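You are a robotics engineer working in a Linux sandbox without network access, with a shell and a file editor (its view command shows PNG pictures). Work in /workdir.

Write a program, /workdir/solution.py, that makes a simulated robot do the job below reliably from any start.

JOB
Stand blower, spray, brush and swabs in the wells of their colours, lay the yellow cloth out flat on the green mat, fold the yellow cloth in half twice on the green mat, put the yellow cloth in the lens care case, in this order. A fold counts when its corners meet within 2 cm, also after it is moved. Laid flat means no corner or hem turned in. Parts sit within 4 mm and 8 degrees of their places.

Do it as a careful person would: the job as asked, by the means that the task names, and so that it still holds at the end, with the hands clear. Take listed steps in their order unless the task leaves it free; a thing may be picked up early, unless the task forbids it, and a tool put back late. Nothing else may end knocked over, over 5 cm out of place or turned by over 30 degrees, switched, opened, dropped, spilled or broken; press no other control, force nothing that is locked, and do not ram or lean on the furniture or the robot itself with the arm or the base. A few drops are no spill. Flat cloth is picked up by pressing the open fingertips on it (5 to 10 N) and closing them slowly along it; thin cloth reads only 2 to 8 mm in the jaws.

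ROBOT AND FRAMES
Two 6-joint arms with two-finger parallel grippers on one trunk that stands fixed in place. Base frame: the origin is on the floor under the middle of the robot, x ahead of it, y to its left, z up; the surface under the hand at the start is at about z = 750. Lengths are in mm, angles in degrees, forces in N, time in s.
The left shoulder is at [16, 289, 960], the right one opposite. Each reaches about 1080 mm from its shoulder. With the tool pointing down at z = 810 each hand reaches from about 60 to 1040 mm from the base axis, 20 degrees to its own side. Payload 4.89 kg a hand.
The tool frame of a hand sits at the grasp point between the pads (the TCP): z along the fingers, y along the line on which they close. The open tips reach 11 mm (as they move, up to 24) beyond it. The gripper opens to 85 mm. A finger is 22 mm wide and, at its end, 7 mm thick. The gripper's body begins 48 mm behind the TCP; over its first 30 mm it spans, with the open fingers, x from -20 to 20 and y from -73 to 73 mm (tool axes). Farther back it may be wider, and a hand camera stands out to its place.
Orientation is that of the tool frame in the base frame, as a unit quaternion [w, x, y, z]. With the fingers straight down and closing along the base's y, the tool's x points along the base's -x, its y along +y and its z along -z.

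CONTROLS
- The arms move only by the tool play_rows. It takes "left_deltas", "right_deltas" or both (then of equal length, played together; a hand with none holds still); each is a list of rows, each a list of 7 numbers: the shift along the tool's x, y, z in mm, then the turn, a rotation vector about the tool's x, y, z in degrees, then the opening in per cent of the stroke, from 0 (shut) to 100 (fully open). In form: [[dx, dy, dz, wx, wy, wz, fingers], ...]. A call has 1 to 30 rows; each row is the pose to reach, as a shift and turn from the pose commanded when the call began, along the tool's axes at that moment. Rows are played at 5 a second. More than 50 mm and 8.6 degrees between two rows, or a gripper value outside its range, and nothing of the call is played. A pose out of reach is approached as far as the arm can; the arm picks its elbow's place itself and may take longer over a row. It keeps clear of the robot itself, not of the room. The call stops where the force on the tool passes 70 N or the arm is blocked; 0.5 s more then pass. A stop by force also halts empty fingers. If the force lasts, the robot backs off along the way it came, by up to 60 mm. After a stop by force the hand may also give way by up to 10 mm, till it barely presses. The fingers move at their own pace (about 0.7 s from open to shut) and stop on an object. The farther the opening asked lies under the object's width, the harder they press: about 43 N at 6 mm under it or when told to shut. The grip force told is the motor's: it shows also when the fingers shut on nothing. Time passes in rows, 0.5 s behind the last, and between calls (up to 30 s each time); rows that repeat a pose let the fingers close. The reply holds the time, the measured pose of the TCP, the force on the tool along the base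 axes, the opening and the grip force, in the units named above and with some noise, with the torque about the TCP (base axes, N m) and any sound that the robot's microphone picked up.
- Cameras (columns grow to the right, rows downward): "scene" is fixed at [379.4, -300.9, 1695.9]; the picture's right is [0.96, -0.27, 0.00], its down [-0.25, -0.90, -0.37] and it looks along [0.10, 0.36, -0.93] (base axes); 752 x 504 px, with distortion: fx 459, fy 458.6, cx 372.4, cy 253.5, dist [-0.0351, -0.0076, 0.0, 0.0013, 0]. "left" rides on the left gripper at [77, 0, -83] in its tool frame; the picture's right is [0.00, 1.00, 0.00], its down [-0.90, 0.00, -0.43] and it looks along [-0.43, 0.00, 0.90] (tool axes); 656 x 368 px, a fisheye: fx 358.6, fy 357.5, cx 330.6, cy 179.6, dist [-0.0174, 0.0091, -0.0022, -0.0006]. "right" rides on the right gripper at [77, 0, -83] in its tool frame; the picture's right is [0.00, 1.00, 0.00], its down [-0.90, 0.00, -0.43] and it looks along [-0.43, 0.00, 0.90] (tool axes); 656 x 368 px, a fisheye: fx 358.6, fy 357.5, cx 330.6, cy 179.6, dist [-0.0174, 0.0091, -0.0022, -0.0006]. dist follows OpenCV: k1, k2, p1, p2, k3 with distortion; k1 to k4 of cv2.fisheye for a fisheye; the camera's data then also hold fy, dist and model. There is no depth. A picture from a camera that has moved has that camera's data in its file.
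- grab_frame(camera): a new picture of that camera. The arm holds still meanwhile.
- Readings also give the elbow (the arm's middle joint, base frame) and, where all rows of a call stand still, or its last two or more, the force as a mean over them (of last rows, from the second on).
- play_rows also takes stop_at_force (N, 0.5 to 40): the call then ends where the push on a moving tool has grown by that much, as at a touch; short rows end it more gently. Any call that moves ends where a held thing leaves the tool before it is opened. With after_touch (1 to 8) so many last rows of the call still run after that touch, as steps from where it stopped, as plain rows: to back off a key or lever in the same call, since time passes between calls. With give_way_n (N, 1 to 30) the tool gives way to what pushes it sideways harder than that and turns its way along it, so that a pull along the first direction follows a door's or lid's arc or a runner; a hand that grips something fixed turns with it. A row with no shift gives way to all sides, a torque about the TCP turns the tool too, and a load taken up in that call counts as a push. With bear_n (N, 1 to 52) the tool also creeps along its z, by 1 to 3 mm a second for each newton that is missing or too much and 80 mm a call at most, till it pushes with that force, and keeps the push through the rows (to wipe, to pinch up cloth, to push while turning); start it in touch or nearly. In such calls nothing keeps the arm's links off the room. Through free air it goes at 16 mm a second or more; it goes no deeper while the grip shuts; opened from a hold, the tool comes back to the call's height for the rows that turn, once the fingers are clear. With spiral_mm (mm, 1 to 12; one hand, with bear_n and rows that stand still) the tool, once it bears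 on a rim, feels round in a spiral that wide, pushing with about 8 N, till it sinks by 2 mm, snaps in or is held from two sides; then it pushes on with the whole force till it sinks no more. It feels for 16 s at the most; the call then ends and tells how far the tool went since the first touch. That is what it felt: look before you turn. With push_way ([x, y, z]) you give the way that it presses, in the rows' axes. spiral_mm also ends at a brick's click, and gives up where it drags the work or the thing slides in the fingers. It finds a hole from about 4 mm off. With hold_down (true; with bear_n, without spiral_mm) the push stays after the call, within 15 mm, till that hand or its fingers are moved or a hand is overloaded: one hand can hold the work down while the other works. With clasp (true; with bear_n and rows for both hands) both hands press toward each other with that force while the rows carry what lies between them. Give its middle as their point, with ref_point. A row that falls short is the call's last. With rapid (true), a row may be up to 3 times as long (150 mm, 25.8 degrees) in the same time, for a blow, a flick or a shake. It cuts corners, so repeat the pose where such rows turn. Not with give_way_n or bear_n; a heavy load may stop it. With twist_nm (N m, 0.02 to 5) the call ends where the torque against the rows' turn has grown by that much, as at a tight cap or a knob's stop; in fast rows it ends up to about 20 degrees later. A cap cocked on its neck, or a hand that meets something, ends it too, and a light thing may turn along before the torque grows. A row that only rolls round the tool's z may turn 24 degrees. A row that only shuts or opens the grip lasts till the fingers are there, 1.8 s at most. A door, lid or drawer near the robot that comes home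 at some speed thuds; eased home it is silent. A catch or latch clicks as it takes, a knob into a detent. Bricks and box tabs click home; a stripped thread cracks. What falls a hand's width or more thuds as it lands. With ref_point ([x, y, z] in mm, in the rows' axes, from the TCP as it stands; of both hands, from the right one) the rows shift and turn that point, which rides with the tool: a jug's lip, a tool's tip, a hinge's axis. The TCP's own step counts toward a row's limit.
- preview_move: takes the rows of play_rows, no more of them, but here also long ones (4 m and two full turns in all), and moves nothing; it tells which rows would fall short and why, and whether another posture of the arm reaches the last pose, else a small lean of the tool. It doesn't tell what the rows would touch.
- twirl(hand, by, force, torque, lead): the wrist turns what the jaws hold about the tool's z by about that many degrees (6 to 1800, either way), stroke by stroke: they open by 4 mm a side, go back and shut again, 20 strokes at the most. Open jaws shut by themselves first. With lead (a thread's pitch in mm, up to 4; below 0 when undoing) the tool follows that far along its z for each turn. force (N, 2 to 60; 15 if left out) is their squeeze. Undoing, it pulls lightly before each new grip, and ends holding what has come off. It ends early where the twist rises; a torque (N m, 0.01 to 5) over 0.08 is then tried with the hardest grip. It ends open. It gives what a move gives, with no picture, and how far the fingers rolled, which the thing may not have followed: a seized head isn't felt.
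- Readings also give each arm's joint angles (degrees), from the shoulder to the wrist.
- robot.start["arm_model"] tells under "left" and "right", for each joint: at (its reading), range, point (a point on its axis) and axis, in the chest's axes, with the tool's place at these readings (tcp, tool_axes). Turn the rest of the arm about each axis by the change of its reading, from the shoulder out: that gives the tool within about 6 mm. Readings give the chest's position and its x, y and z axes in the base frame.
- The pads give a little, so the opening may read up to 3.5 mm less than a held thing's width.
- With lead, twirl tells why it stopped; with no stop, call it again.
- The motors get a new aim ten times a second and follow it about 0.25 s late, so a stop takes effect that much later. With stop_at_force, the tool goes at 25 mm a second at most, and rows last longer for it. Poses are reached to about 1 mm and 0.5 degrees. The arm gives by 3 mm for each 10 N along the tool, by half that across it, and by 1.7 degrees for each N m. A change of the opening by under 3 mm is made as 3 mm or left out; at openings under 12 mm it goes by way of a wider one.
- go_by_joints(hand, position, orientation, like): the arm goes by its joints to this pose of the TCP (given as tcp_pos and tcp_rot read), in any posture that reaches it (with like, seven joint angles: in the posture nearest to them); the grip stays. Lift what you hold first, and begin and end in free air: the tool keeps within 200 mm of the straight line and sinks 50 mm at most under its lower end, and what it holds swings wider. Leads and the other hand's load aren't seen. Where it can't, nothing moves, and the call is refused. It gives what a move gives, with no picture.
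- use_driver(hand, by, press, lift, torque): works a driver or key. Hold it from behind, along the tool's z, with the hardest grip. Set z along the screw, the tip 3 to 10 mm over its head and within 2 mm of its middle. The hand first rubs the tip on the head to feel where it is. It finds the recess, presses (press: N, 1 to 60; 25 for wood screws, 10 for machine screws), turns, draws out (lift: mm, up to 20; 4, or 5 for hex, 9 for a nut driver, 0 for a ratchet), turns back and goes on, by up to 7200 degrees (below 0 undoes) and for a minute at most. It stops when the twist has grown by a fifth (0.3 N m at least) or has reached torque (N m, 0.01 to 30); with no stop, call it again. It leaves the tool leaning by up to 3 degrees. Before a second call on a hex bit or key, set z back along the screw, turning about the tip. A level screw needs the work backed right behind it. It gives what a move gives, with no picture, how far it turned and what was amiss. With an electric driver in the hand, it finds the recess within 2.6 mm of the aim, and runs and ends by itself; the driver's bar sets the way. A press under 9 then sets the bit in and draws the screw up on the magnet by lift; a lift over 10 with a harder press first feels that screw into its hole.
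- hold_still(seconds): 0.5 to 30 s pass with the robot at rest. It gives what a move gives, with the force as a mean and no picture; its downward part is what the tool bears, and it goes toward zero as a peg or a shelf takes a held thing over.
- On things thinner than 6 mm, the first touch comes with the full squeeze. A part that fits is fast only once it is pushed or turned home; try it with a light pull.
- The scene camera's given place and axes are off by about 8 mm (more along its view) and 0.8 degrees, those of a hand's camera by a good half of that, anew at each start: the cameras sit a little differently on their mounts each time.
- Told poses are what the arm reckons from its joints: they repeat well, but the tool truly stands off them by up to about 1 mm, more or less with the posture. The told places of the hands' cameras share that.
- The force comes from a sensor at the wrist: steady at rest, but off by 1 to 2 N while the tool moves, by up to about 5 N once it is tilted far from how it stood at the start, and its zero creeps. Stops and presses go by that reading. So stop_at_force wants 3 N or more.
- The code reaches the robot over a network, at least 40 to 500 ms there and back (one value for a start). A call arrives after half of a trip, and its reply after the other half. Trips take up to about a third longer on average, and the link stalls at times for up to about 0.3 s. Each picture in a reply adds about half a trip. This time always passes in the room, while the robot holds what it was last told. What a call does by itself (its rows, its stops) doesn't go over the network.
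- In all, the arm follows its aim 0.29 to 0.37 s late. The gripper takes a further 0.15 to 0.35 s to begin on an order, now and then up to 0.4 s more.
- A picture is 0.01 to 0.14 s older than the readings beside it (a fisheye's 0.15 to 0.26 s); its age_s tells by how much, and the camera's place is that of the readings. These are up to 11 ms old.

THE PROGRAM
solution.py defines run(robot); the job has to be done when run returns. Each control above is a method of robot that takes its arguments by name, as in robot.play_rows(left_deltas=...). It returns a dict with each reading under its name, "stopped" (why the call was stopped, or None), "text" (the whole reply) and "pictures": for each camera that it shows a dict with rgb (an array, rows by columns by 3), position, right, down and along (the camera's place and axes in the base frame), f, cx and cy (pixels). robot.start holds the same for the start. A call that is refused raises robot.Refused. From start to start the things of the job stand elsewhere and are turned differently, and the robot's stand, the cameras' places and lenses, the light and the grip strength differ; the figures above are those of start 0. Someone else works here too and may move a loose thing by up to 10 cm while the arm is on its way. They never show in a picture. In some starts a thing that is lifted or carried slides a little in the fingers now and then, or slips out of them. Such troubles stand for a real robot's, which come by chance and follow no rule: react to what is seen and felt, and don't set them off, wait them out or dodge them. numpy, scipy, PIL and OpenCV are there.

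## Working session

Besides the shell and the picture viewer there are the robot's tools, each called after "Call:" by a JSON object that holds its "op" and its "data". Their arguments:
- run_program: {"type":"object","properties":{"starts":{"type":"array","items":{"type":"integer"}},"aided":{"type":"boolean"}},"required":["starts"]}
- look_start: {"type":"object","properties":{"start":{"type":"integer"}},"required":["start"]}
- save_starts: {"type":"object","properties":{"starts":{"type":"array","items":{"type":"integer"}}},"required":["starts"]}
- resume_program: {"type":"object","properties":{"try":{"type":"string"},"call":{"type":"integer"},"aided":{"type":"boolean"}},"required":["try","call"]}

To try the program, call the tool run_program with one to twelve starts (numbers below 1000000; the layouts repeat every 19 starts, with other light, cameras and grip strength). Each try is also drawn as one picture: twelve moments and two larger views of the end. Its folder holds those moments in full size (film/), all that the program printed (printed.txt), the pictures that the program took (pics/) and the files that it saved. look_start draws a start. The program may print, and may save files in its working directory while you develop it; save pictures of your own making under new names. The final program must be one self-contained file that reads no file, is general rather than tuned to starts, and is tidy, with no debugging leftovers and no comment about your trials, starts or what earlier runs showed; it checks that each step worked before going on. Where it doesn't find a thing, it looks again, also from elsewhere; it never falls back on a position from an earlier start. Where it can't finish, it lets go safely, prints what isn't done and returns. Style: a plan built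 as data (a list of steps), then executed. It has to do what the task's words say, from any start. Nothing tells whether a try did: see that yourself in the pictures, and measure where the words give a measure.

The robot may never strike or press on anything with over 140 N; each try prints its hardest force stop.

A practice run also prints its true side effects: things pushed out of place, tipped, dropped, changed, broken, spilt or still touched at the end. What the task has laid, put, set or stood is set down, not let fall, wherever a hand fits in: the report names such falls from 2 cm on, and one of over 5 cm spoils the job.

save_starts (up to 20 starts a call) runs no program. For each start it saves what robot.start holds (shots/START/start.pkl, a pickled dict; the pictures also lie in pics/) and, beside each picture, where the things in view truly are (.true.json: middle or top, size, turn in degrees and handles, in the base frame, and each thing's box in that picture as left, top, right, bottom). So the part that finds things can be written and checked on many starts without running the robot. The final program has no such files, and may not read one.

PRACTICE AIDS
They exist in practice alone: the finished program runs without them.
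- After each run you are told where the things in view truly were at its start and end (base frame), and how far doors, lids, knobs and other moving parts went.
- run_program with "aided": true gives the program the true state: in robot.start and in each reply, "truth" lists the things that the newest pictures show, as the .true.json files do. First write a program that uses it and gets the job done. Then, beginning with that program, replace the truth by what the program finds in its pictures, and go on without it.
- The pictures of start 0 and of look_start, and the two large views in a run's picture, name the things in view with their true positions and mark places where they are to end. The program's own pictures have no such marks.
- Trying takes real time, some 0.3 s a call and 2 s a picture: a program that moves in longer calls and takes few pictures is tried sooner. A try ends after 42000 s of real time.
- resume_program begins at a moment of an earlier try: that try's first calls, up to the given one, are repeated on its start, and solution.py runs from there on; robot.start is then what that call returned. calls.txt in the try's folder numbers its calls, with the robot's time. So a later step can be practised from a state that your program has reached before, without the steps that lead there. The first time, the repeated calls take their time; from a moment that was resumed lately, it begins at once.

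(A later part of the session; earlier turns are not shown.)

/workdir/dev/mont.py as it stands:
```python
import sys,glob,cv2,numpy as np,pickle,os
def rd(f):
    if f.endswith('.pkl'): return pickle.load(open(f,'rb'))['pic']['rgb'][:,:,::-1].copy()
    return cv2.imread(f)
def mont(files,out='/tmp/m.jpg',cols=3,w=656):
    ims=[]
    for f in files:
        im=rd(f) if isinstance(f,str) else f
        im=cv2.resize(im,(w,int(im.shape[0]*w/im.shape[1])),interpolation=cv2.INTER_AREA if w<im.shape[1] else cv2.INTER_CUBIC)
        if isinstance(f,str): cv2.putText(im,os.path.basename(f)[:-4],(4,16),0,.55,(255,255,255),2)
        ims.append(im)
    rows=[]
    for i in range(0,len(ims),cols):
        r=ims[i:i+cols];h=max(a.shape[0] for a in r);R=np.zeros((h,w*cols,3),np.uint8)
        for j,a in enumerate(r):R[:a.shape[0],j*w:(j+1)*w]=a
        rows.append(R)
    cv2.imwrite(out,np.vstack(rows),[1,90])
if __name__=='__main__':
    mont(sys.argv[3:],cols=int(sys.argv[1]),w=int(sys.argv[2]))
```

```bash
cd /workdir; cp -r dev/src dev/src_024; for s in 152 153 154 155; do echo "=== $s"; grep -E "V \{|DONE|SETBACK|TROUBLE|MISHAP|TAUT|DRAW|TRUE|SLANT|LEAN|OVER|ATGRIP|FACE|HELPER|DAB|ways|GAPS" runs/024_start$s/log.txt | grep -v "DONE stand\|DONE look" | cut -c1-230; done
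```

```text
=== 152
[0 0.0|0] V {'flat': 'S', 'draw': 'slow', 'allow': 2, 'fold1': 'arc', 'inside': 18, 'slant': 18, 'over': 14, 'dig': 0, 'lean2': 30, 'more': 0, 'open': 24.0, 'pack': 'F', 'spot': 42, 'over2': 17, 'tol': 36}
[67 163.9|657] MISHAP stopped in row 19 (left hand): the held thing left the tool; the commanded pose is now the measured one
[148 323.3|1269] DONE make room on the mat
[150 325.6|1278] DONE check the items before the cloth
[153 332.1|1300] TRUE seen [[629, -134, 751], [566, -193, 751], [543, -328, 751], [720, -211, 751]] open 0.39 top 800.0 sides [86.0, 137.0, 212.0, 119.0]
[165 358.3|1604] TRUE seen [[537, 134, 753], [502, 49, 772], [532, -101, 753], [679, 80, 753]] open 0.53 top 791.0 sides [94.0, 154.0, 233.0, 152.0]
[172 375.3|1783] TAUT 211.9 2.4 2.4 lay 0.0
[182 392.1|1939] TRUE seen [[445, 169, 753], [447, -71, 753], [687, -73, 765], [676, 167, 753]] open 0.96 top 768.0 sides [240.0, 240.0, 241.0, 231.0]
[189 408.4|2089] TAUT 212.7 2.4 2.4 lay 0.0
[196 422.8|2240] TRUE seen [[447, 169, 753], [446, -72, 753], [687, -76, 764], [681, 165, 755]] open 0.96 top 768.0 sides [241.0, 241.0, 241.0, 234.0]
[196 422.8|2240] DRAW left [446.48 169.92] [-35.67  -2.04]
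[196 422.8|2240] DRAW right [444.34 -72.03] [-33.53  -6.09]
[204 441.1|2370] TRUE seen [[417, 166, 753], [414, -76, 753], [658, -81, 759], [657, 167, 753]] open 1.0 top 760.0 sides [242.0, 244.0, 248.0, 240.0]
[204 441.1|2370] DONE lay the cloth out flat
[205 441.1|2371] SLANT 18
[217 467.2|2650] TRUE held1 [[405, 138, 754], [482, -90, 758], [489, -94, 753], [405, 140, 753]] open 0.48 top 776.0 sides [241.0, 9.0, 249.0, 2.0]
[217 467.2|2650] GAPS held1 [241, 247, 2, 9, 243, 249]
[223 475.6|2719] TRUE seen [[400, 137, 753], [472, -90, 756], [489, -94, 753], [405, 140, 754]] open 0.52 top 769.0 sides [238.0, 18.0, 249.0, 6.0]
[223 475.6|2719] TRUE fold1 [[400, 137, 753], [472, -90, 756], [489, -94, 753], [405, 140, 754]] open 0.52 top 769.0 sides [238.0, 18.0, 249.0, 6.0]
[223 475.6|2719] GAPS fold1 [238, 248, 6, 18, 240, 249] [127.48 253.11]
[223 475.6|2719] DONE fold the cloth in half
[224 475.6|2720] SLANT 18
[224 475.6|2720] OVER -14.42 17.54
[236 491.3|2807] TRUE seen [[400, 134, 754], [473, -92, 756], [489, -95, 753], [402, 135, 753]] open 0.49 top 776.0 sides [238.0, 17.0, 246.0, 2.0]
[236 491.3|2807] TRUE pushed [[400, 134, 754], [473, -92, 756], [489, -95, 753], [402, 135, 753]] open 0.49 top 776.0 sides [238.0, 17.0, 246.0, 2.0]
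[236 491.3|2807] GAPS pushed [238, 246, 2, 17, 238, 246] [125.11 252.8 ]
[236 491.3|2807] OVER -16.36 17.37
[248 507.5|2910] TRUE seen [[395, 132, 753], [469, -93, 753], [488, -94, 753], [397, 134, 753]] open 0.41 top 780.0 sides [237.0, 19.0, 245.0, 3.0]
[248 507.5|2910] TRUE pushed [[395, 132, 753], [469, -93, 753], [488, -94, 753], [397, 134, 753]] open 0.41 top 780.0 sides [237.0, 19.0, 245.0, 3.0]
[248 507.5|2910] GAPS pushed [237, 244, 3, 19, 238, 245] [101.65 253.34]
[248 507.5|2910] OVER -0.85 20.22
[260 523.1|3003] TRUE seen [[375, 119, 741], [440, -93, 753], [458, -97, 753], [379, 122, 746]] open 0.34 top 784.0 sides [222.0, 18.0, 233.0, 7.0]
[260 523.1|3003] TRUE pushed [[375, 119, 741], [440, -93, 753], [458, -97, 753], [379, 122, 746]] open 0.34 top 784.0 sides [222.0, 18.0, 233.0, 7.0]
[260 523.1|3003] GAPS pushed [222, 232, 7, 18, 224, 233] [ 93.52 250.53]
[260 523.1|3003] SETBACK fold the cloth in half again Spoiled() Traceback (most recent call last):
=== 153
[0 0.0|0] V {'flat': 'B', 'draw': 'slow', 'allow': 2, 'fold1': 'comb', 'inside': 18, 'slant': 18, 'over': 14, 'dig': 8, 'lean2': 0, 'more': 0, 'open': 40.0, 'pack': 'A', 'spot': 42, 'over2': 17, 'tol': 36}
[92 195.0|767] DONE make room on the mat
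[94 198.9|782] DONE check the items before the cloth
[97 205.8|806] TRUE seen [[627, -197, 751], [578, -267, 751], [566, -381, 751], [752, -284, 751]] open 0.4 top 795.0 sides [85.0, 115.0, 210.0, 152.0]
[109 233.8|1131] TRUE seen [[524, 92, 753], [489, -12, 754], [504, -119, 753], [672, -2, 753]] open 0.45 top 796.0 sides [110.0, 108.0, 205.0, 175.0]
[116 253.6|1281] TAUT 214.6 2.6 2.6 lay 0.0
[123 269.0|1439] TRUE seen [[446, 128, 753], [446, -115, 753], [683, -119, 766], [680, 118, 754]] open 0.94 top 768.0 sides [243.0, 237.0, 237.0, 234.0]
[130 290.6|1673] TAUT 218.2 2.9 2.6 lay 180.0
[140 307.2|1820] TRUE seen [[387, 119, 718], [381, -126, 718], [593, -129, 759], [594, 115, 753]] open 0.9 top 759.0 sides [245.0, 216.0, 244.0, 210.0]
[140 307.2|1820] DRAW left [593.3  115.38] [81.7   3.62]
[140 307.2|1820] DRAW right [ 594.26 -130.98] [80.74  3.98]
[149 333.9|2013] TRUE seen [[422, 122, 753], [429, -125, 753], [671, -118, 762], [641, 116, 753]] open 0.94 top 768.0 sides [247.0, 242.0, 236.0, 219.0]
[156 351.1|2159] TAUT 219.2 2.6 2.6 lay 180.0
[166 368.0|2313] TRUE seen [[387, 118, 718], [381, -125, 718], [594, -129, 758], [594, 116, 753]] open 0.9 top 758.0 sides [243.0, 217.0, 245.0, 210.0]
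[166 368.0|2313] DRAW left [593.83 116.98] [81.17  2.02]
[166 368.0|2313] DRAW right [ 595.78 -130.97] [79.22  3.97]
[175 393.8|2517] TRUE seen [[420, 124, 753], [420, -123, 753], [648, -121, 753], [639, 117, 753]] open 0.96 top 766.0 sides [247.0, 228.0, 238.0, 219.0]
[182 411.9|2675] TAUT 219.1 2.6 2.6 lay 180.0
[192 428.8|2812] TRUE seen [[387, 119, 719], [382, -126, 718], [595, -127, 758], [595, 117, 753]] open 0.9 top 758.0 sides [245.0, 217.0, 244.0, 211.0]
[192 428.8|2812] DRAW left [593.08 118.64] [81.92  0.36]
[192 428.8|2812] DRAW right [ 596.46 -129.73] [78.54  2.73]
[201 455.1|3006] TRUE seen [[421, 124, 753], [420, -123, 753], [645, -124, 753], [640, 118, 753]] open 0.96 top 766.0 sides [247.0, 225.0, 242.0, 219.0]
[201 455.1|3006] DRAW left [655.98 120.97] [19.02 -1.97]
[201 455.1|3006] DRAW right [ 657.5  -125.84] [17.5  -1.16]
[209 472.8|3119] TRUE seen [[439, 127, 753], [434, -121, 753], [645, -124, 753], [643, 116, 753]] open 0.91 top 768.0 sides [248.0, 211.0, 240.0, 204.0]
[216 494.7|3327] TAUT 221.21 2.6 2.6 lay 180.0
[220 504.3|3415] TROUBLE the yellow cloth does not lie flat Traceback (most recent call last):
[223 508.5|3429] TRUE seen [[412, 120, 753], [405, -127, 754], [640, -128, 758], [640, 116, 753]] open 0.99 top 768.0 sides [247.0, 235.0, 244.0, 228.0]
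[223 508.5|3429] DONE lay the cloth out flat
[224 508.5|3430] SLANT 18
[236 537.3|3787] TRUE held1 [[406, 97, 755], [483, -138, 757], [484, -139, 753], [407, 95, 753]] open 0.47 top 776.0 sides [247.0, 4.0, 246.0, 3.0]
[236 537.3|3787] GAPS held1 [247, 249, 3, 4, 245, 246]
[242 546.4|3871] TRUE seen [[403, 95, 753], [477, -138, 756], [484, -139, 753], [407, 95, 754]] open 0.5 top 768.0 sides [244.0, 8.0, 246.0, 4.0]
[242 546.4|3871] TRUE fold1 [[403, 95, 753], [477, -138, 756], [484, -139, 753], [407, 95, 754]] open 0.5 top 768.0 sides [244.0, 8.0, 246.0, 4.0]
[242 546.4|3871] GAPS fold1 [244, 248, 4, 8, 243, 246] [126.2  250.24]
[242 546.4|3871] DONE fold the cloth in half
[243 546.4|3872] SLANT 18
[243 546.4|3872] OVER -17.41 17.56
[255 563.8|3973] TRUE seen [[377, 75, 747], [476, -142, 755], [484, -139, 753], [387, 79, 753]] open 0.48 top 769.0 sides [239.0, 9.0, 239.0, 12.0]
[255 563.8|3973] TRUE pushed [[377, 75, 747], [476, -142, 755], [484, -139, 753], [387, 79, 753]] open 0.48 top 769.0 sides [239.0, 9.0, 239.0, 12.0]
[255 563.8|3973] GAPS pushed [239, 239, 12, 9, 238, 239] [125.43 253.  ]
[255 563.8|3973] OVER 8.99 24.94
[267 580.9|4055] TRUE seen [[377, 76, 747], [473, -142, 754], [482, -140, 753], [387, 79, 753]] open 0.46 top 773.0 sides [238.0, 9.0, 239.0, 12.0]
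[267 580.9|4055] TRUE pushed [[377, 76, 747], [473, -142, 754], [482, -140, 753], [387, 79, 753]] open 0.46 top 773.0 sides [238.0, 9.0, 239.0, 12.0]
[267 580.9|4055] GAPS pushed [238, 240, 12, 9, 237, 239] [124.32 252.98]
[267 580.9|4055] OVER 8.75 24.21
[279 598.1|4160] TRUE seen [[377, 76, 747], [474, -142, 754], [483, -139, 753], [387, 79, 753]] open 0.44 top 784.0 sides [239.0, 10.0, 238.0, 12.0]
[279 598.1|4160] TRUE pushed [[377, 76, 747], [474, -142, 754], [483, -139, 753], [387, 79, 753]] open 0.44 top 784.0 sides [239.0, 10.0, 238.0, 12.0]
[279 598.1|4160] GAPS pushed [239, 240, 12, 10, 238, 238] [124.79 251.85]
[279 598.1|4160] SETBACK fold the cloth in half again Spoiled() Traceback (most recent call last):
=== 154
[0 0.0|0] V {'flat': 'S', 'draw': 'fast', 'allow': 2, 'fold1': 'comb', 'inside': 18, 'slant': 18, 'over': 11, 'dig': 8, 'lean2': 30, 'more': 0, 'open': 24.0, 'pack': 'A', 'spot': 42, 'over2': 17, 'tol': 36, 'topple': (3, 'mat')}
[141 321.0|1152] DONE make room on the mat
[143 324.1|1160] DONE check the items before the cloth
[146 331.4|1181] TRUE seen [[681, -145, 751], [632, -225, 751], [621, -288, 782], [767, -212, 753]] open 0.33 top 797.0 sides [94.0, 71.0, 167.0, 109.0]
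[158 360.7|1514] TRUE seen [[591, 108, 753], [536, 27, 754], [567, -99, 800], [720, 11, 753]] open 0.47 top 800.0 sides [98.0, 138.0, 194.0, 161.0]
[165 385.1|1844] TAUT 168.61 2.4 2.9 lay 0.0
[175 403.4|2017] TRUE seen [[692, 133, 759], [503, 157, 753], [532, -83, 753], [721, -41, 753]] open 0.83 top 777.0 sides [191.0, 242.0, 194.0, 177.0]
[183 422.9|2192] TAUT 217.31 2.4 2.4 lay 180.0
[190 436.5|2316] TRUE seen [[685, 134, 753], [459, 164, 754], [462, -79, 753], [692, -70, 753]] open 0.94 top 767.0 sides [228.0, 243.0, 230.0, 204.0]
[197 458.9|2537] TAUT 218.01 2.4 2.4 lay 180.0
[204 472.8|2657] TRUE seen [[681, 167, 754], [458, 170, 755], [459, -78, 754], [691, -70, 753]] open 0.95 top 769.0 sides [223.0, 248.0, 232.0, 237.0]
[204 472.8|2657] DRAW left [689.36 162.86] [37.15  4.91]
[204 472.8|2657] DRAW right [689.51 -72.52] [37.01 -5.71]
[212 490.0|2768] TRUE seen [[721, 171, 756], [479, 171, 753], [476, -75, 753], [719, -72, 753]] open 0.99 top 761.0 sides [242.0, 246.0, 243.0, 243.0]
[212 490.0|2768] DONE lay the cloth out flat
[213 490.0|2769] SLANT 18
[225 519.5|3095] TRUE held1 [[458, 146, 760], [459, 143, 761], [534, -93, 755], [532, -88, 753]] open 0.48 top 776.0 sides [3.0, 248.0, 6.0, 246.0]
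[225 519.5|3095] GAPS held1 [3, 251, 246, 248, 242, 6]
[231 528.7|3160] TRUE seen [[458, 146, 760], [457, 142, 760], [531, -93, 753], [532, -87, 753]] open 0.51 top 768.0 sides [4.0, 246.0, 6.0, 245.0]
[231 528.7|3160] TRUE fold1 [[458, 146, 760], [457, 142, 760], [531, -93, 753], [532, -87, 753]] open 0.51 top 768.0 sides [4.0, 246.0, 6.0, 245.0]
[231 528.7|3160] GAPS fold1 [4, 250, 245, 246, 241, 6] [126.53 250.49]
[231 528.7|3160] DONE fold the cloth in half
[232 528.7|3162] SLANT 18
[232 528.7|3162] OVER -21.2 17.2
[244 547.4|3257] TRUE seen [[457, 146, 756], [455, 143, 756], [516, -94, 753], [517, -87, 754]] open 0.45 top 776.0 sides [4.0, 245.0, 7.0, 241.0]
[244 547.4|3257] TRUE pushed [[457, 146, 756], [455, 143, 756], [516, -94, 753], [517, -87, 754]] open 0.45 top 776.0 sides [4.0, 245.0, 7.0, 241.0]
[244 547.4|3257] GAPS pushed [4, 247, 241, 245, 238, 7] [114.6  250.25]
[244 547.4|3257] OVER -18.11 14.29
[256 566.1|3360] TRUE seen [[452, 143, 753], [449, 140, 754], [512, -95, 755], [517, -87, 754]] open 0.29 top 794.0 sides [4.0, 243.0, 9.0, 239.0]
[256 566.1|3360] TRUE pushed [[452, 143, 753], [449, 140, 754], [512, -95, 755], [517, -87, 754]] open 0.29 top 794.0 sides [4.0, 243.0, 9.0, 239.0]
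[256 566.1|3360] GAPS pushed [4, 245, 239, 243, 237, 9] [ 81.27 251.95]
[256 566.1|3360] SETBACK fold the cloth in half again Spoiled() Traceback (most recent call last):
=== 155
[0 0.0|0] V {'flat': 'S', 'draw': 'close', 'allow': 2, 'fold1': 'arc', 'inside': 18, 'slant': 18, 'over': 14, 'dig': 0, 'lean2': None, 'more': 20, 'open': 40.0, 'pack': 'F', 'spot': 42, 'over2': 17, 'tol': 36}
[74 162.7|787] MISHAP stopped in row 11 (left hand): the held thing left the tool; the commanded pose is now the measured one
[174 359.1|1403] TROUBLE the brush does not stand in its well Traceback (most recent call last):
[201 411.1|1619] MISHAP stopped in row 8 (left hand): the held thing left the tool; the commanded pose is now the measured one
[257 523.1|2114] DONE make room on the mat
[260 531.2|2141] DONE check the items before the cloth
[263 538.4|2167] TRUE seen [[740, -196, 751], [682, -269, 751], [712, -295, 803], [889, -301, 751]] open 0.39 top 803.0 sides [93.0, 65.0, 185.0, 182.0]
[275 563.1|2477] TRUE seen [[648, 79, 753], [640, -15, 753], [585, -96, 753], [787, -26, 754]] open 0.45 top 798.0 sides [94.0, 98.0, 214.0, 174.0]
[282 585.8|2801] TAUT 258.6 3.2 2.4 lay 180.0
[292 601.9|2962] TRUE seen [[596, 181, 767], [625, 122, 753], [549, -91, 753], [725, 44, 755]] open 0.57 top 778.0 sides [67.0, 226.0, 222.0, 189.0]
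[299 620.2|3154] TAUT 188.21 2.4 1.9 lay 0.0
[306 634.8|3275] TRUE seen [[594, 163, 753], [594, -78, 757], [831, -81, 755], [829, 157, 755]] open 0.96 top 768.0 sides [241.0, 237.0, 238.0, 235.0]
[306 634.8|3275] DRAW left [593.74 162.36] [-32.56   6.62]
[306 634.8|3275] DRAW right [593.36 -79.01] [-32.18   1.99]
[314 651.9|3380] TRUE seen [[581, 166, 753], [563, -70, 756], [808, -78, 753], [808, 163, 753]] open 0.98 top 768.0 sides [237.0, 245.0, 241.0, 227.0]
[314 651.9|3380] DONE lay the cloth out flat
[315 651.9|3380] SLANT 18
[327 678.2|3695] TRUE held1 [[572, 130, 753], [632, -93, 759], [632, -84, 753], [578, 155, 760]] open 0.48 top 775.0 sides [231.0, 11.0, 245.0, 27.0]
[327 678.2|3695] GAPS held1 [231, 222, 27, 11, 254, 245]
[333 686.8|3780] TRUE seen [[568, 130, 754], [625, -92, 757], [632, -84, 753], [576, 155, 757]] open 0.51 top 770.0 sides [229.0, 11.0, 246.0, 26.0]
[333 686.8|3780] TRUE fold1 [[568, 130, 754], [625, -92, 757], [632, -84, 753], [576, 155, 757]] open 0.51 top 770.0 sides [229.0, 11.0, 246.0, 26.0]
[333 686.8|3780] GAPS fold1 [229, 223, 26, 11, 252, 246] [132.64 251.91]
[333 686.8|3780] DONE fold the cloth in half
[334 686.8|3781] SLANT 18
[334 686.8|3781] OVER -10.64 18.75
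[346 703.1|3882] TRUE seen [[567, 121, 758], [616, -93, 755], [627, -84, 754], [557, 139, 765]] open 0.46 top 780.0 sides [220.0, 14.0, 234.0, 22.0]
[346 703.1|3882] TRUE pushed [[567, 121, 758], [616, -93, 755], [627, -84, 754], [557, 139, 765]] open 0.46 top 780.0 sides [220.0, 14.0, 234.0, 22.0]
[346 703.1|3882] GAPS pushed [220, 214, 22, 14, 240, 234] [129.75 248.1 ]
[346 703.1|3882] SETBACK fold the cloth in half again Spoiled() Traceback (most recent call last):
```

```bash
cd /workdir; for s in 156 157 159 160; do echo "=== $s"; grep -E "DONE|SETBACK|TROUBLE|MISHAP|TAUT|DRAW|TRUE seen|TRUE held|SLANT|LEAN|OVER|ATGRIP|FACE|HELPER|DAB|ways|GAPS" runs/024_start$s/log.txt | grep -v "DONE stand\|DONE look\|DONE make\|DONE check" | sed 's/sides.*//' | cut -c1-200; done
```

```text
=== 156
[114 273.6|1097] TRUE seen [[587, -122, 751], [534, -187, 751], [537, -277, 759], [685, -174, 753]] open 0.35 top 802.0 
[126 297.2|1297] TRUE seen [[489, 187, 753], [443, 81, 777], [456, 32, 757], [595, 69, 753]] open 0.35 top 793.0 
[133 324.1|1693] TAUT 179.81 3.2 2.3 lay 0.0
[143 342.1|1899] TRUE seen [[641, 164, 753], [443, 213, 753], [443, -31, 753], [594, -4, 753]] open 0.73 top 779.0 
[150 359.5|2053] TAUT 211.6 2.3 2.3 lay 180.0
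[160 376.2|2201] TRUE seen [[545, 215, 753], [329, 218, 722], [331, -28, 723], [548, -20, 753]] open 0.91 top 764.0 
[160 376.2|2201] DRAW left [547.54 213.61] [77.46  5.54]
[160 376.2|2201] DRAW right [544.55 -16.64] [ 80.44 -10.21]
[169 400.7|2416] TRUE seen [[612, 219, 753], [371, 206, 753], [380, -41, 753], [626, -24, 753]] open 1.0 top 759.0 
[169 400.7|2416] DONE lay the cloth out flat
[170 400.7|2417] SLANT 18
[182 428.2|2721] TRUE held1 [[378, 185, 772], [365, 192, 768], [434, -44, 753], [436, -38, 753]] open 0.48 top 778.0 
[182 428.2|2721] GAPS held1 [15, 237, 231, 246, 241, 6]
[188 437.2|2796] TRUE seen [[377, 183, 771], [364, 191, 767], [434, -44, 753], [436, -38, 753]] open 0.5 top 776.0 
[188 437.2|2796] GAPS fold1 [16, 235, 229, 246, 240, 6] [126.38 252.14]
[188 437.2|2796] DONE fold the cloth in half
[189 437.2|2797] SLANT 18
[189 437.2|2797] OVER -30.09 16.34
[201 454.8|2898] TRUE seen [[371, 183, 768], [357, 190, 763], [434, -44, 753], [436, -38, 753]] open 0.42 top 783.0 
[201 454.8|2898] GAPS pushed [16, 236, 231, 247, 242, 6] [101.8  253.56]
[201 454.8|2898] OVER -24.27 17.97
[213 472.5|3014] TRUE seen [[336, 170, 764], [324, 173, 754], [393, -49, 756], [402, -43, 753]] open 0.31 top 786.0 
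[213 472.5|3014] GAPS pushed [16, 226, 223, 232, 230, 11] [ 89.79 254.58]
[213 472.5|3014] SETBACK fold the cloth in half again Spoiled() Traceback (most recent call last):
=== 157
[109 261.7|1088] TRUE seen [[709, -178, 751], [659, -261, 751], [654, -389, 759], [792, -293, 751]] open 0.38 top 798.0 
[121 290.9|1368] TRUE seen [[626, 138, 753], [589, -47, 753], [643, -89, 753], [732, 29, 753]] open 0.5 top 786.0 
[128 316.1|1661] TAUT 171.8 2.1 1.7 lay 0.0
[138 335.0|1818] TRUE seen [[531, 186, 753], [530, -50, 753], [774, -60, 753], [736, 140, 753]] open 0.99 top 762.0 
[145 356.1|1999] TAUT 219.5 2.3 2.3 lay 0.0
[155 374.9|2138] TRUE seen [[549, -77, 753], [779, -74, 753], [775, 169, 753], [546, 165, 753]] open 0.97 top 768.0 
[155 374.9|2138] DRAW left [545.82 163.93] [-34.36   5.46]
[155 374.9|2138] DRAW right [548.03 -79.95] [-36.57   3.34]
[163 396.1|2285] TRUE seen [[516, -76, 753], [757, -75, 753], [763, 169, 753], [521, 170, 753]] open 1.0 top 760.0 
[163 396.1|2285] DONE lay the cloth out flat
[164 396.1|2287] SLANT 18
[176 426.5|2620] TRUE held1 [[581, -90, 757], [582, -83, 756], [507, 149, 755], [507, 144, 756]] open 0.49 top 775.0 
[176 426.5|2620] GAPS held1 [7, 250, 245, 244, 239, 5]
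[182 436.1|2701] TRUE seen [[578, -92, 754], [582, -83, 754], [507, 149, 756], [501, 139, 753]] open 0.51 top 769.0 
[182 436.1|2701] GAPS fold1 [10, 251, 243, 244, 236, 12] [128.27 254.06]
[182 436.1|2701] DONE fold the cloth in half
[183 436.1|2702] SLANT 18
[183 436.1|2702] OVER -15.02 18.61
[195 455.0|2809] TRUE seen [[578, -94, 753], [581, -84, 753], [502, 144, 753], [503, 137, 753]] open 0.43 top 781.0 
[195 455.0|2809] GAPS pushed [10, 250, 243, 241, 234, 7] [109.42 255.84]
[195 455.0|2809] OVER -16.8 17.37
[207 474.3|2920] TRUE seen [[553, -94, 753], [573, -85, 753], [500, 143, 753], [490, 129, 751]] open 0.32 top 793.0 
[207 474.3|2920] GAPS pushed [22, 243, 232, 239, 230, 17] [ 94.94 254.91]
[207 474.3|2920] SETBACK fold the cloth in half again Spoiled() Traceback (most recent call last):
=== 159
[64 149.8|574] TROUBLE the blower does not stand in its well Traceback (most recent call last):
[153 355.6|1333] TRUE seen [[630, -200, 751], [580, -280, 751], [547, -411, 751], [713, -287, 755]] open 0.35 top 810.0 
[165 381.4|1640] TRUE seen [[537, 71, 755], [563, -68, 753], [490, -122, 753], [647, 8, 757]] open 0.38 top 796.0 
[172 406.8|1979] TAUT 260.01 2.8 2.4 lay 180.0
[179 421.2|2133] TRUE seen [[455, 140, 753], [500, 17, 753], [415, -123, 753], [537, -17, 756]] open 0.39 top 799.0 
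[186 439.9|2389] TAUT 174.7 2.0 2.4 lay 0.0
[193 455.7|2563] TRUE seen [[666, 72, 753], [441, 113, 763], [447, -126, 753], [670, -90, 778]] open 0.87 top 778.0 
[204 482.2|2795] TRUE seen [[652, 75, 753], [427, 113, 763], [453, -127, 753], [668, -94, 774]] open 0.87 top 774.0 
[215 514.2|3074] TRUE seen [[644, 73, 753], [420, 129, 761], [429, -104, 753], [666, -86, 768]] open 0.9 top 773.0 
[222 541.2|3317] TAUT 216.21 1.6 2.4 lay 0.0
[232 560.2|3471] TRUE seen [[448, 114, 759], [447, -128, 762], [679, -129, 754], [688, 111, 763]] open 0.98 top 767.0 
[232 560.2|3471] DRAW left [447.06 116.05] [-35.3    4.42]
[232 560.2|3471] DRAW right [ 445.29 -130.67] [-33.53   5.14]
[240 579.0|3580] TRUE seen [[431, 111, 753], [418, -121, 761], [660, -129, 753], [661, 116, 762]] open 0.98 top 768.0 
[240 579.0|3580] DONE lay the cloth out flat
[241 579.0|3581] SLANT 18
[253 609.8|3928] TRUE held1 [[407, 82, 753], [487, -144, 762], [481, -132, 754], [424, 108, 753]] open 0.5 top 777.0 
[253 609.8|3928] GAPS held1 [240, 226, 31, 16, 260, 247]
[259 619.4|3986] TRUE seen [[408, 83, 753], [487, -143, 762], [481, -132, 753], [424, 108, 753]] open 0.52 top 768.0 
[259 619.4|3986] GAPS fold1 [240, 227, 30, 15, 259, 247] [131.93 260.23]
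[259 619.4|3986] DONE fold the cloth in half
[260 619.4|3987] SLANT 18
[260 619.4|3987] OVER -12.06 20.06
[272 638.9|4077] TRUE seen [[404, 77, 753], [474, -146, 760], [476, -132, 753], [400, 93, 753]] open 0.45 top 777.0 
[272 638.9|4077] GAPS pushed [234, 221, 16, 16, 250, 237] [123.66 256.37]
[272 638.9|4077] OVER -7.43 21.32
[284 658.7|4195] TRUE seen [[385, 62, 731], [466, -149, 753], [472, -135, 753], [375, 75, 736]] open 0.4 top 783.0 
[284 658.7|4195] GAPS pushed [227, 216, 17, 15, 242, 232] [109.59 256.39]
[284 658.7|4195] SETBACK fold the cloth in half again Spoiled() Traceback (most recent call last):
=== 160
[101 213.1|850] TRUE seen [[583, -146, 751], [531, -217, 751], [508, -351, 751], [670, -214, 754]] open 0.37 top 803.0 
[113 236.3|1115] TRUE seen [[485, 164, 753], [494, 71, 753], [449, -74, 753], [595, 5, 753]] open 0.43 top 793.0 
[120 260.8|1375] TAUT 290.81 2.5 2.5 lay 180.0
[127 274.9|1547] TRUE seen [[373, 197, 753], [472, 60, 753], [358, -110, 751], [482, 61, 771]] open 0.43 top 775.0 
[134 297.4|1868] TAUT 194.4 3.5 3.5 lay 0.0
[144 315.5|2066] TRUE seen [[424, 193, 765], [605, 153, 755], [633, -44, 753], [632, 160, 759]] open 0.45 top 772.0 
[151 336.7|2379] TAUT 181.81 4.0 3.2 lay 0.0
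[161 354.0|2564] TRUE seen [[426, 186, 764], [614, 140, 756], [634, -54, 753], [641, 150, 758]] open 0.46 top 772.0 
[168 376.1|2862] TAUT 176.61 4.0 3.2 lay 0.0
[178 393.3|3043] TRUE seen [[426, 188, 765], [604, 137, 755], [632, -59, 753], [614, 153, 753]] open 0.45 top 775.0 
[185 414.9|3335] TAUT 184.0 4.0 2.5 lay 0.0
[195 432.2|3499] TRUE seen [[435, 194, 763], [598, 150, 753], [629, -66, 753], [616, 154, 753]] open 0.46 top 770.0 
[203 453.9|3835] TAUT 193.1 2.5 2.8 lay 0.0
[213 471.0|3993] TRUE seen [[413, 173, 753], [406, -63, 771], [628, -69, 753], [600, 152, 753]] open 0.88 top 771.0 
[227 498.5|4153] TRUE seen [[423, 176, 753], [405, -56, 771], [631, -71, 753], [610, 154, 753]] open 0.87 top 771.0 
[234 524.2|4433] TAUT 219.3 2.5 2.8 lay 0.0
[244 541.3|4573] TRUE seen [[416, -96, 753], [628, -58, 764], [627, 163, 753], [400, 148, 756]] open 0.91 top 778.0 
[251 558.4|4723] TAUT 210.21 2.0 2.5 lay 180.0
[255 567.5|4826] TROUBLE the yellow cloth does not lie flat Traceback (most recent call last):
[261 574.2|4852] TRUE seen [[364, -72, 753], [582, -66, 761], [601, 163, 753], [363, 163, 753]] open 0.97 top 768.0 
```

```bash
cd /workdir; for s in 162 164 168 170; do echo "=== $s"; grep -E "DONE|SETBACK|TROUBLE|MISHAP|TAUT|DRAW|TRUE seen|TRUE held|SLANT|LEAN|OVER|ATGRIP|FACE|HELPER|DAB|ways|GAPS" runs/024_start$s/log.txt | grep -v "DONE stand\|DONE look\|DONE make\|DONE check" | sed 's/sides.*//' | cut -c1-200; done
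```

```text
=== 162
[50 118.3|470] MISHAP stopped in row 16 (left hand): the held thing left the tool; the commanded pose is now the measured one
[176 382.9|1393] TRUE seen [[720, -208, 751], [664, -280, 751], [680, -420, 780], [819, -265, 754]] open 0.38 top 804.0 
[188 410.9|1714] TRUE seen [[629, 94, 753], [598, 15, 753], [602, -151, 753], [733, -61, 753]] open 0.45 top 793.0 
[195 430.3|1965] TAUT 269.7 4.6 2.3 lay 180.25
[205 447.4|2129] TRUE seen [[489, 186, 727], [563, 46, 753], [490, -129, 677], [611, -1, 760]] open 0.43 top 763.0 
[222 481.3|2332] TRUE seen [[489, 190, 737], [563, 45, 753], [491, -129, 679], [613, -3, 762]] open 0.42 top 762.0 
[238 514.5|2579] TRUE seen [[633, 141, 753], [563, 45, 753], [530, -151, 753], [739, -60, 761]] open 0.78 top 781.0 
[245 533.3|2758] TAUT 212.83 2.3 2.3 lay 0.25
[255 550.8|2905] TRUE seen [[548, 122, 753], [545, -123, 753], [781, -119, 755], [784, 108, 761]] open 0.98 top 767.0 
[262 568.6|3064] TAUT 219.11 2.3 2.3 lay 180.25
[272 585.2|3190] TRUE seen [[487, 117, 717], [485, -126, 719], [695, -125, 753], [690, 110, 761]] open 0.89 top 762.0 
[272 585.2|3190] DRAW left [692.18 114.8 ] [83.19  5.58]
[272 585.2|3190] DRAW right [ 694.4  -124.79] [82.04 -0.83]
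[280 603.9|3297] TRUE seen [[528, 124, 753], [528, -124, 753], [745, -123, 753], [761, 106, 753]] open 0.95 top 768.0 
[287 625.3|3485] TAUT 217.4 2.3 2.3 lay 180.25
[294 638.9|3606] TRUE seen [[507, 117, 753], [510, -128, 753], [743, -125, 753], [737, 111, 760]] open 0.96 top 768.0 
[301 660.2|3864] TAUT 210.92 2.3 2.3 lay 0.25
[311 677.7|3990] TRUE seen [[545, 125, 753], [545, -122, 753], [782, -120, 754], [784, 110, 758]] open 1.0 top 767.0 
[319 701.5|4185] TROUBLE the yellow cloth does not lie flat Traceback (most recent call last):
[322 707.9|4205] TRUE seen [[529, 99, 753], [554, -111, 753], [786, -116, 753], [766, 107, 763]] open 0.91 top 776.0 
=== 164
[121 320.3|1167] TRUE seen [[625, -79, 751], [574, -158, 751], [568, -264, 781], [713, -185, 751]] open 0.34 top 795.0 
[133 349.8|1477] TRUE seen [[513, 186, 753], [500, 2, 753], [524, -6, 768], [649, 51, 754]] open 0.44 top 790.0 
[140 371.0|1724] TAUT 185.7 3.2 2.4 lay 0.0
[150 391.1|1925] TRUE seen [[654, 214, 758], [483, 183, 753], [476, -2, 753], [637, 1, 753]] open 0.7 top 780.0 
[164 424.1|2043] TRUE seen [[669, 215, 753], [483, 183, 753], [486, -16, 753], [669, -16, 753]] open 0.76 top 780.0 
[171 447.9|2338] TAUT 209.71 2.7 2.7 lay 0.0
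[181 468.0|2531] TRUE seen [[661, 211, 753], [492, 229, 753], [477, -14, 753], [636, -17, 753]] open 0.82 top 773.0 
[188 488.8|2711] TAUT 215.11 2.4 2.4 lay 180.0
[195 504.0|2842] TRUE seen [[641, 214, 764], [413, 218, 754], [414, -28, 753], [644, -25, 753]] open 0.94 top 768.0 
[195 504.0|2842] DRAW left [646.87 213.55] [29.13  5.45]
[195 504.0|2842] DRAW right [644.28 -24.51] [31.72 -2.49]
[203 525.4|2959] TRUE seen [[660, 217, 764], [421, 219, 753], [418, -28, 753], [664, -26, 753]] open 0.99 top 766.0 
[203 525.4|2959] DONE lay the cloth out flat
[204 525.4|2961] SLANT 18
[216 557.6|3275] TRUE held1 [[412, 198, 753], [411, 194, 754], [485, -42, 753], [482, -38, 753]] open 0.48 top 777.0 
[216 557.6|3275] GAPS held1 [4, 251, 246, 247, 243, 5]
[222 567.9|3356] TRUE seen [[412, 198, 753], [409, 192, 754], [485, -42, 753], [482, -38, 753]] open 0.51 top 768.0 
[222 567.9|3356] GAPS fold1 [7, 251, 246, 246, 241, 5] [127.23 251.45]
[222 567.9|3356] DONE fold the cloth in half
[223 567.9|3357] SLANT 18
[223 567.9|3357] OVER -23.19 17.77
[235 589.3|3467] TRUE seen [[412, 197, 753], [408, 191, 755], [480, -42, 753], [477, -38, 753]] open 0.44 top 776.0 
[235 589.3|3467] GAPS pushed [7, 248, 244, 244, 239, 5] [106.29 253.15]
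[235 589.3|3467] OVER -21.15 17.13
[247 610.8|3588] TRUE seen [[396, 170, 753], [381, 160, 752], [480, -41, 754], [476, -38, 753]] open 0.37 top 788.0 
[247 610.8|3588] GAPS pushed [18, 227, 223, 224, 220, 5] [101.1  246.78]
[247 610.8|3588] SETBACK fold the cloth in half again Spoiled() Traceback (most recent call last):
=== 168
[106 222.1|876] TRUE seen [[777, -229, 751], [725, -305, 751], [754, -456, 770], [852, -302, 751]] open 0.38 top 800.0 
[118 250.5|1155] TRUE seen [[666, 67, 757], [636, -46, 753], [689, -167, 751], [794, -47, 754]] open 0.53 top 793.0 
[125 268.8|1358] TAUT 272.4 2.4 2.4 lay 180.0
[135 284.4|1527] TRUE seen [[554, 146, 763], [643, 32, 753], [532, -153, 706], [673, -4, 753]] open 0.47 top 767.0 
[147 310.2|1730] TRUE seen [[560, 144, 759], [643, 32, 753], [533, -154, 703], [675, -19, 753]] open 0.46 top 766.0 
[159 335.5|1921] TRUE seen [[565, 145, 754], [643, 32, 755], [535, -152, 698], [674, -29, 753]] open 0.46 top 766.0 
[176 366.6|2101] TRUE seen [[572, 143, 753], [643, 31, 754], [537, -152, 696], [675, -34, 753]] open 0.48 top 764.0 
[189 396.2|2359] TRUE seen [[702, 98, 757], [643, 31, 754], [586, -156, 752], [780, -47, 753]] open 0.73 top 781.0 
[196 419.2|2597] TAUT 209.0 2.8 2.4 lay 0.0
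[206 436.0|2749] TRUE seen [[633, 146, 753], [597, -93, 753], [826, -121, 753], [818, 118, 754]] open 0.87 top 782.0 
[213 453.1|2910] TAUT 210.1 2.4 2.4 lay 180.0
[220 466.2|3025] TRUE seen [[570, 117, 753], [561, -115, 753], [790, -124, 753], [791, 119, 753]] open 0.98 top 768.0 
[227 487.9|3219] TAUT 218.2 2.4 2.4 lay 0.0
[237 504.9|3364] TRUE seen [[596, 120, 753], [595, -122, 753], [830, -124, 753], [834, 110, 753]] open 0.97 top 767.0 
[237 504.9|3364] DRAW left [595.19 121.81] [-34.19  -0.81]
[237 504.9|3364] DRAW right [ 594.73 -123.56] [-33.73  -1.44]
[242 519.7|3488] TROUBLE the yellow cloth does not lie flat Traceback (most recent call last):
[245 523.8|3506] TRUE seen [[590, 120, 753], [584, -116, 753], [811, -123, 753], [806, 114, 753]] open 0.97 top 768.0 
=== 170
[127 272.7|1283] TRUE seen [[567, -85, 751], [532, -168, 751], [535, -264, 756], [681, -146, 752]] open 0.31 top 801.0 
[139 300.6|1642] TRUE seen [[471, 223, 764], [448, 105, 754], [425, 18, 770], [611, 127, 755]] open 0.41 top 794.0 
[146 318.8|1842] TAUT 168.11 1.6 2.3 lay 0.0
[156 337.5|2027] TRUE seen [[559, 244, 753], [420, 235, 754], [398, 75, 753], [626, 52, 754]] open 0.69 top 781.0 
[163 361.6|2279] TAUT 214.0 2.3 2.9 lay 180.0
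[170 375.0|2409] TRUE seen [[590, 22, 753], [590, 264, 753], [360, 268, 753], [353, 32, 761]] open 0.95 top 768.0 
[170 375.0|2409] DRAW left [589.99 264.36] [34.01  4.64]
[170 375.0|2409] DRAW right [591.67  23.13] [32.33 -0.13]
[178 391.5|2516] TRUE seen [[608, 27, 753], [615, 263, 753], [368, 266, 753], [377, 24, 764]] open 0.96 top 768.0 
[178 391.5|2516] DONE lay the cloth out flat
[180 391.5|2518] SLANT 25
[192 419.4|2833] TRUE held1 [[445, 7, 761], [357, 238, 753], [361, 226, 755], [481, 17, 765]] open 0.5 top 776.0 
[192 419.4|2833] GAPS held1 [247, 235, 38, 13, 254, 241]
[198 428.2|2898] TRUE seen [[445, 7, 761], [358, 238, 753], [357, 222, 753], [474, 16, 765]] open 0.52 top 768.0 
[198 428.2|2898] GAPS fold1 [247, 232, 31, 16, 251, 237] [131.29 257.31]
[198 428.2|2898] DONE fold the cloth in half
[200 428.2|2900] SLANT 25
[200 428.2|2900] OVER -23.68 20.81
[212 445.8|3007] TRUE seen [[442, 9, 763], [348, 230, 753], [345, 218, 753], [468, 14, 760]] open 0.47 top 774.0 
[212 445.8|3007] GAPS pushed [240, 231, 27, 12, 247, 238] [124.14 254.61]
[212 445.8|3007] OVER -11.57 23.86
[224 463.0|3125] TRUE seen [[441, 9, 763], [332, 215, 752], [330, 207, 751], [465, 16, 759]] open 0.41 top 785.0 
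[224 463.0|3125] GAPS pushed [233, 227, 25, 8, 239, 234] [116.75 251.38]
[224 463.0|3125] OVER 4.64 29.1
[236 479.8|3217] TRUE seen [[421, 1, 763], [332, 216, 752], [328, 212, 746], [434, 4, 761]] open 0.4 top 784.0 
[236 479.8|3217] GAPS pushed [233, 231, 13, 8, 235, 234] [116.93 249.61]
[236 479.8|3217] OVER 4.04 22.99
[248 495.9|3302] TRUE seen [[419, 2, 765], [331, 216, 752], [327, 212, 746], [430, 3, 765]] open 0.39 top 786.0 
[248 495.9|3302] GAPS pushed [232, 230, 11, 8, 235, 234] [117.24 249.37]
[248 495.9|3302] SETBACK fold the cloth in half again Spoiled() Traceback (most recent call last):
```

```bash
cd /workdir; ls runs | sed 's/_start.*//' | uniq -c | tr '\n' ' '; ls dev
```

```text
      1 002       1 003       3 004       6 005       6 006       8 007       1 008       1 009       1 010       1 011       1 012       1 013       1 014       1 015       1 016      12 017      12 018      12 019       1 020       1 021      12 022      12 023      12 024 NOTES.md
a1.py
a2.py
a3.py
a4.py
a5.py
a6.py
a7.py
base0.py
cl0.py
cm.py
counter
crop.py
cz.py
devhooks.py
ds.py
e1.py
e10.py
e11.py
e12.py
e13.py
e14.py
e15.py
e16.py
e17.py
e18.py
e2.py
e3.py
e4.py
e5.py
e6.py
e7.py
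e8.py
e9.py
it.py
lg.sh
lib.py
lib0.py
mk.sh
mock.py
mont.py
mounts5.pkl
old_50_cloth_017.py
pv.py
src
src_022
src_023
src_024
vis0.py
x0.py
x1.py
z.py
```

```bash
cd /workdir; cat dev/cz.py dev/z.py dev/ds.py; ls runs/024_start152 | tr '\n' ' '
```

```text
# cz.py COLS HALF STEP run:start:from:to | files : contrast-stretched top views with true corners (z in label)
import sys; sys.path.insert(0,'/workdir/dev')
from cm import *
def tile2(f,half,step):
    d=pickle.load(open(f,'rb')); v=View(d['pic'],d['mount'],d['gap'])
    t=[x for x in (d['truth'] or []) if x['name']=='yellow cloth']
    p=Plan(v,[600,0],500,754,4.0); c=p.xy[largest_patch(is_colour(p.rgb,'yellow'))].mean(0)
    p=Plan(v,c,half,754,step); y=is_colour(p.rgb,'yellow'); g=p.rgb[...,1].astype(float); m=np.median(g[y]); s=np.clip(150+(g/m-1)*420,0,255)
    im=np.where(y[...,None],np.dstack([s,s,s*0.6]),p.rgb*0.45).astype(np.uint8)
    im=np.ascontiguousarray(im[::-1,::-1]); n=len(im)-1
    px=lambda q:(int(n-(q[1]-p.origin[1])/step),int(n-(q[0]-p.origin[0])/step))
    if t:
        for k,q in enumerate(t[0]['own_corners']):
            q2=v.on_level(v.project(np.array([q],float)),754)[0]
            cv2.circle(im,px(q2),2,(255,0,0),-1); cv2.putText(im,f'{q[2]-753:.0f}',(px(q2)[0]+3,px(q2)[1]-3),0,0.4,(0,255,255),1)
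    cv2.putText(im,f.split('/')[-2][4:]+' '+f.split('/')[-1][:4]+(' %.2f top %d'%(t[0]['lies_open'],t[0]['top_z']-753) if t else ''),(4,12),0,0.42,(255,255,255),1)
    return im
if __name__=='__main__':
    cols,half,step=int(sys.argv[1]),float(sys.argv[2]),float(sys.argv[3]); fs=[]
    for a in sys.argv[4:]:
        if ':' in a:
            r,s,*k=a.split(':'); f=seen_files(r,s); fs+=f[int(k[0]):(int(k[1]) if len(k)>1 and k[1] else None)] if k else f
        else: fs.append(a)
    sheet([tile2(f,half,step) for f in fs],cols)
import sys; sys.path.insert(0,'/workdir/dev')
from ds import *
# z.py HALFPX ZOOM COLS file:corner ...
H,Z,C=map(int,sys.argv[1:4]); tiles=[]
for a in sys.argv[4:]:
    f,k=a.split(':'); f=glob.glob('/workdir/runs/'+f+'*.pkl')[0]; v,T,c,d=load(f); t=[x for x in d['truth'] if x['name']=='yellow cloth'][0]; oc=np.array(t['own_corners'],float)
    uv=v.project(oc); m=uv[int(k)].round().astype(int); im=cv2.copyMakeBorder(v.rgb,H+1000,H+1000,H+1000,H+1000,cv2.BORDER_CONSTANT)[m[1]+1000:m[1]+1000+2*H,m[0]+1000:m[0]+1000+2*H]
    im=cv2.resize(im,None,fx=Z,fy=Z,interpolation=cv2.INTER_CUBIC)
    for j,p in enumerate(uv):
        q=((p-m+H+.5)*Z).astype(int); cv2.circle(im,tuple(q.tolist()),2,(255,0,0),-1); cv2.putText(im,f'{j}:{oc[j,2]-752:.0f}',(int(q[0])+4,int(q[1])-4),0,.45,(0,255,255),1)
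    cv2.putText(im,f[18:-4],(3,12),0,.45,(255,255,255),1); tiles.append(im)
while len(tiles)%C: tiles.append(tiles[0]*0)
cv2.imwrite('/tmp/m.jpg',np.vstack([np.hstack(tiles[i:i+C]) for i in range(0,len(tiles),C)])[...,::-1])
# recorded views with truth
import sys,glob,re; sys.path.insert(0,'/workdir/dev')
import lib; from lib import *
NAMES=dict(zip(('blower','spray','brush','swabs'),('orange air blower','blue spray bottle','green lens brush','purple swab tube')))
def load(f):
    d=pickle.load(open(f,'rb')); T={t['name']:t for t in d['truth'] or [] if 'centre' in t}
    c=T.get('lens care case'); return View(d['pic'],d['mount'],d['gap']),T,(Spot(np.array(c['centre'][:2]),c['yaw']) if c else None),d
def logged(run,key):
    for L in sorted(glob.glob(f'/workdir/runs/{run}_start*/log.txt')):
        for line in open(L):
            m=re.match(r'\[(\d+) [^\]]*\] '+key+r' (\w+) (.*)',line)
            if m:
                f=glob.glob(os.path.dirname(L)+'/v%03d_*.pkl'%int(m[1]))
                if f: yield f[0],[i for i in ITEMS if i.name==m[2]][0],m[3]
calls.txt film film.png log.txt pics printed.txt solution.py state_0.pkl state_1.pkl state_2.pkl state_3.pkl state_4.pkl state_5.pkl state_6.pkl state_7.pkl state_8.pkl v014_left.pkl v016_left.pkl v021_left.pkl v028_left.pkl v030_left.pkl v032_left.pkl v037_left.pkl v044_left.pkl v046_left.pkl v048_left.pkl v053_left.pkl v059_left.pkl v061_left.pkl v063_left.pkl v075_scene.pkl v077_left.pkl v079_right.pkl v082_right.pkl v084_right.pkl v094_right.pkl v096_right.pkl v105_right.pkl v107_right.pkl v117_left.pkl v119_left.pkl v124_left.pkl v131_left.pkl v133_left.pkl v135_left.pkl v136_scene.pkl v138_left.pkl v148_left.pkl v150_left.pkl v153_right.pkl v164_left.pkl v165_right.pkl v178_left.pkl v179_right.pkl v181_left.pkl v182_right.pkl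 v195_left.pkl v196_right.pkl v203_left.pkl v204_right.pkl v207_left.pkl v208_right.pkl v217_left.pkl v222_left.pkl v223_right.pkl v226_left.pkl v227_right.pkl v232_left.pkl v235_left.pkl v236_right.pkl v238_left.pkl v239_right.pkl v244_left.pkl v247_left.pkl v248_right.pkl v250_left.pkl v251_right.pkl v256_left.pkl v259_left.pkl v260_right.pkl 
```

```bash
cd /workdir/runs; python ../dev/mont.py 3 560 024_start152/v222_left.pkl 024_start152/v232_left.pkl 024_start152/v235_left.pkl 024_start152/v244_left.pkl 024_start152/v247_left.pkl 024_start152/v256_left.pkl 024_start152/v259_left.pkl 024_start152/v260_right.pkl 024_start152/v217_left.pkl
```

```text
(no output)
```

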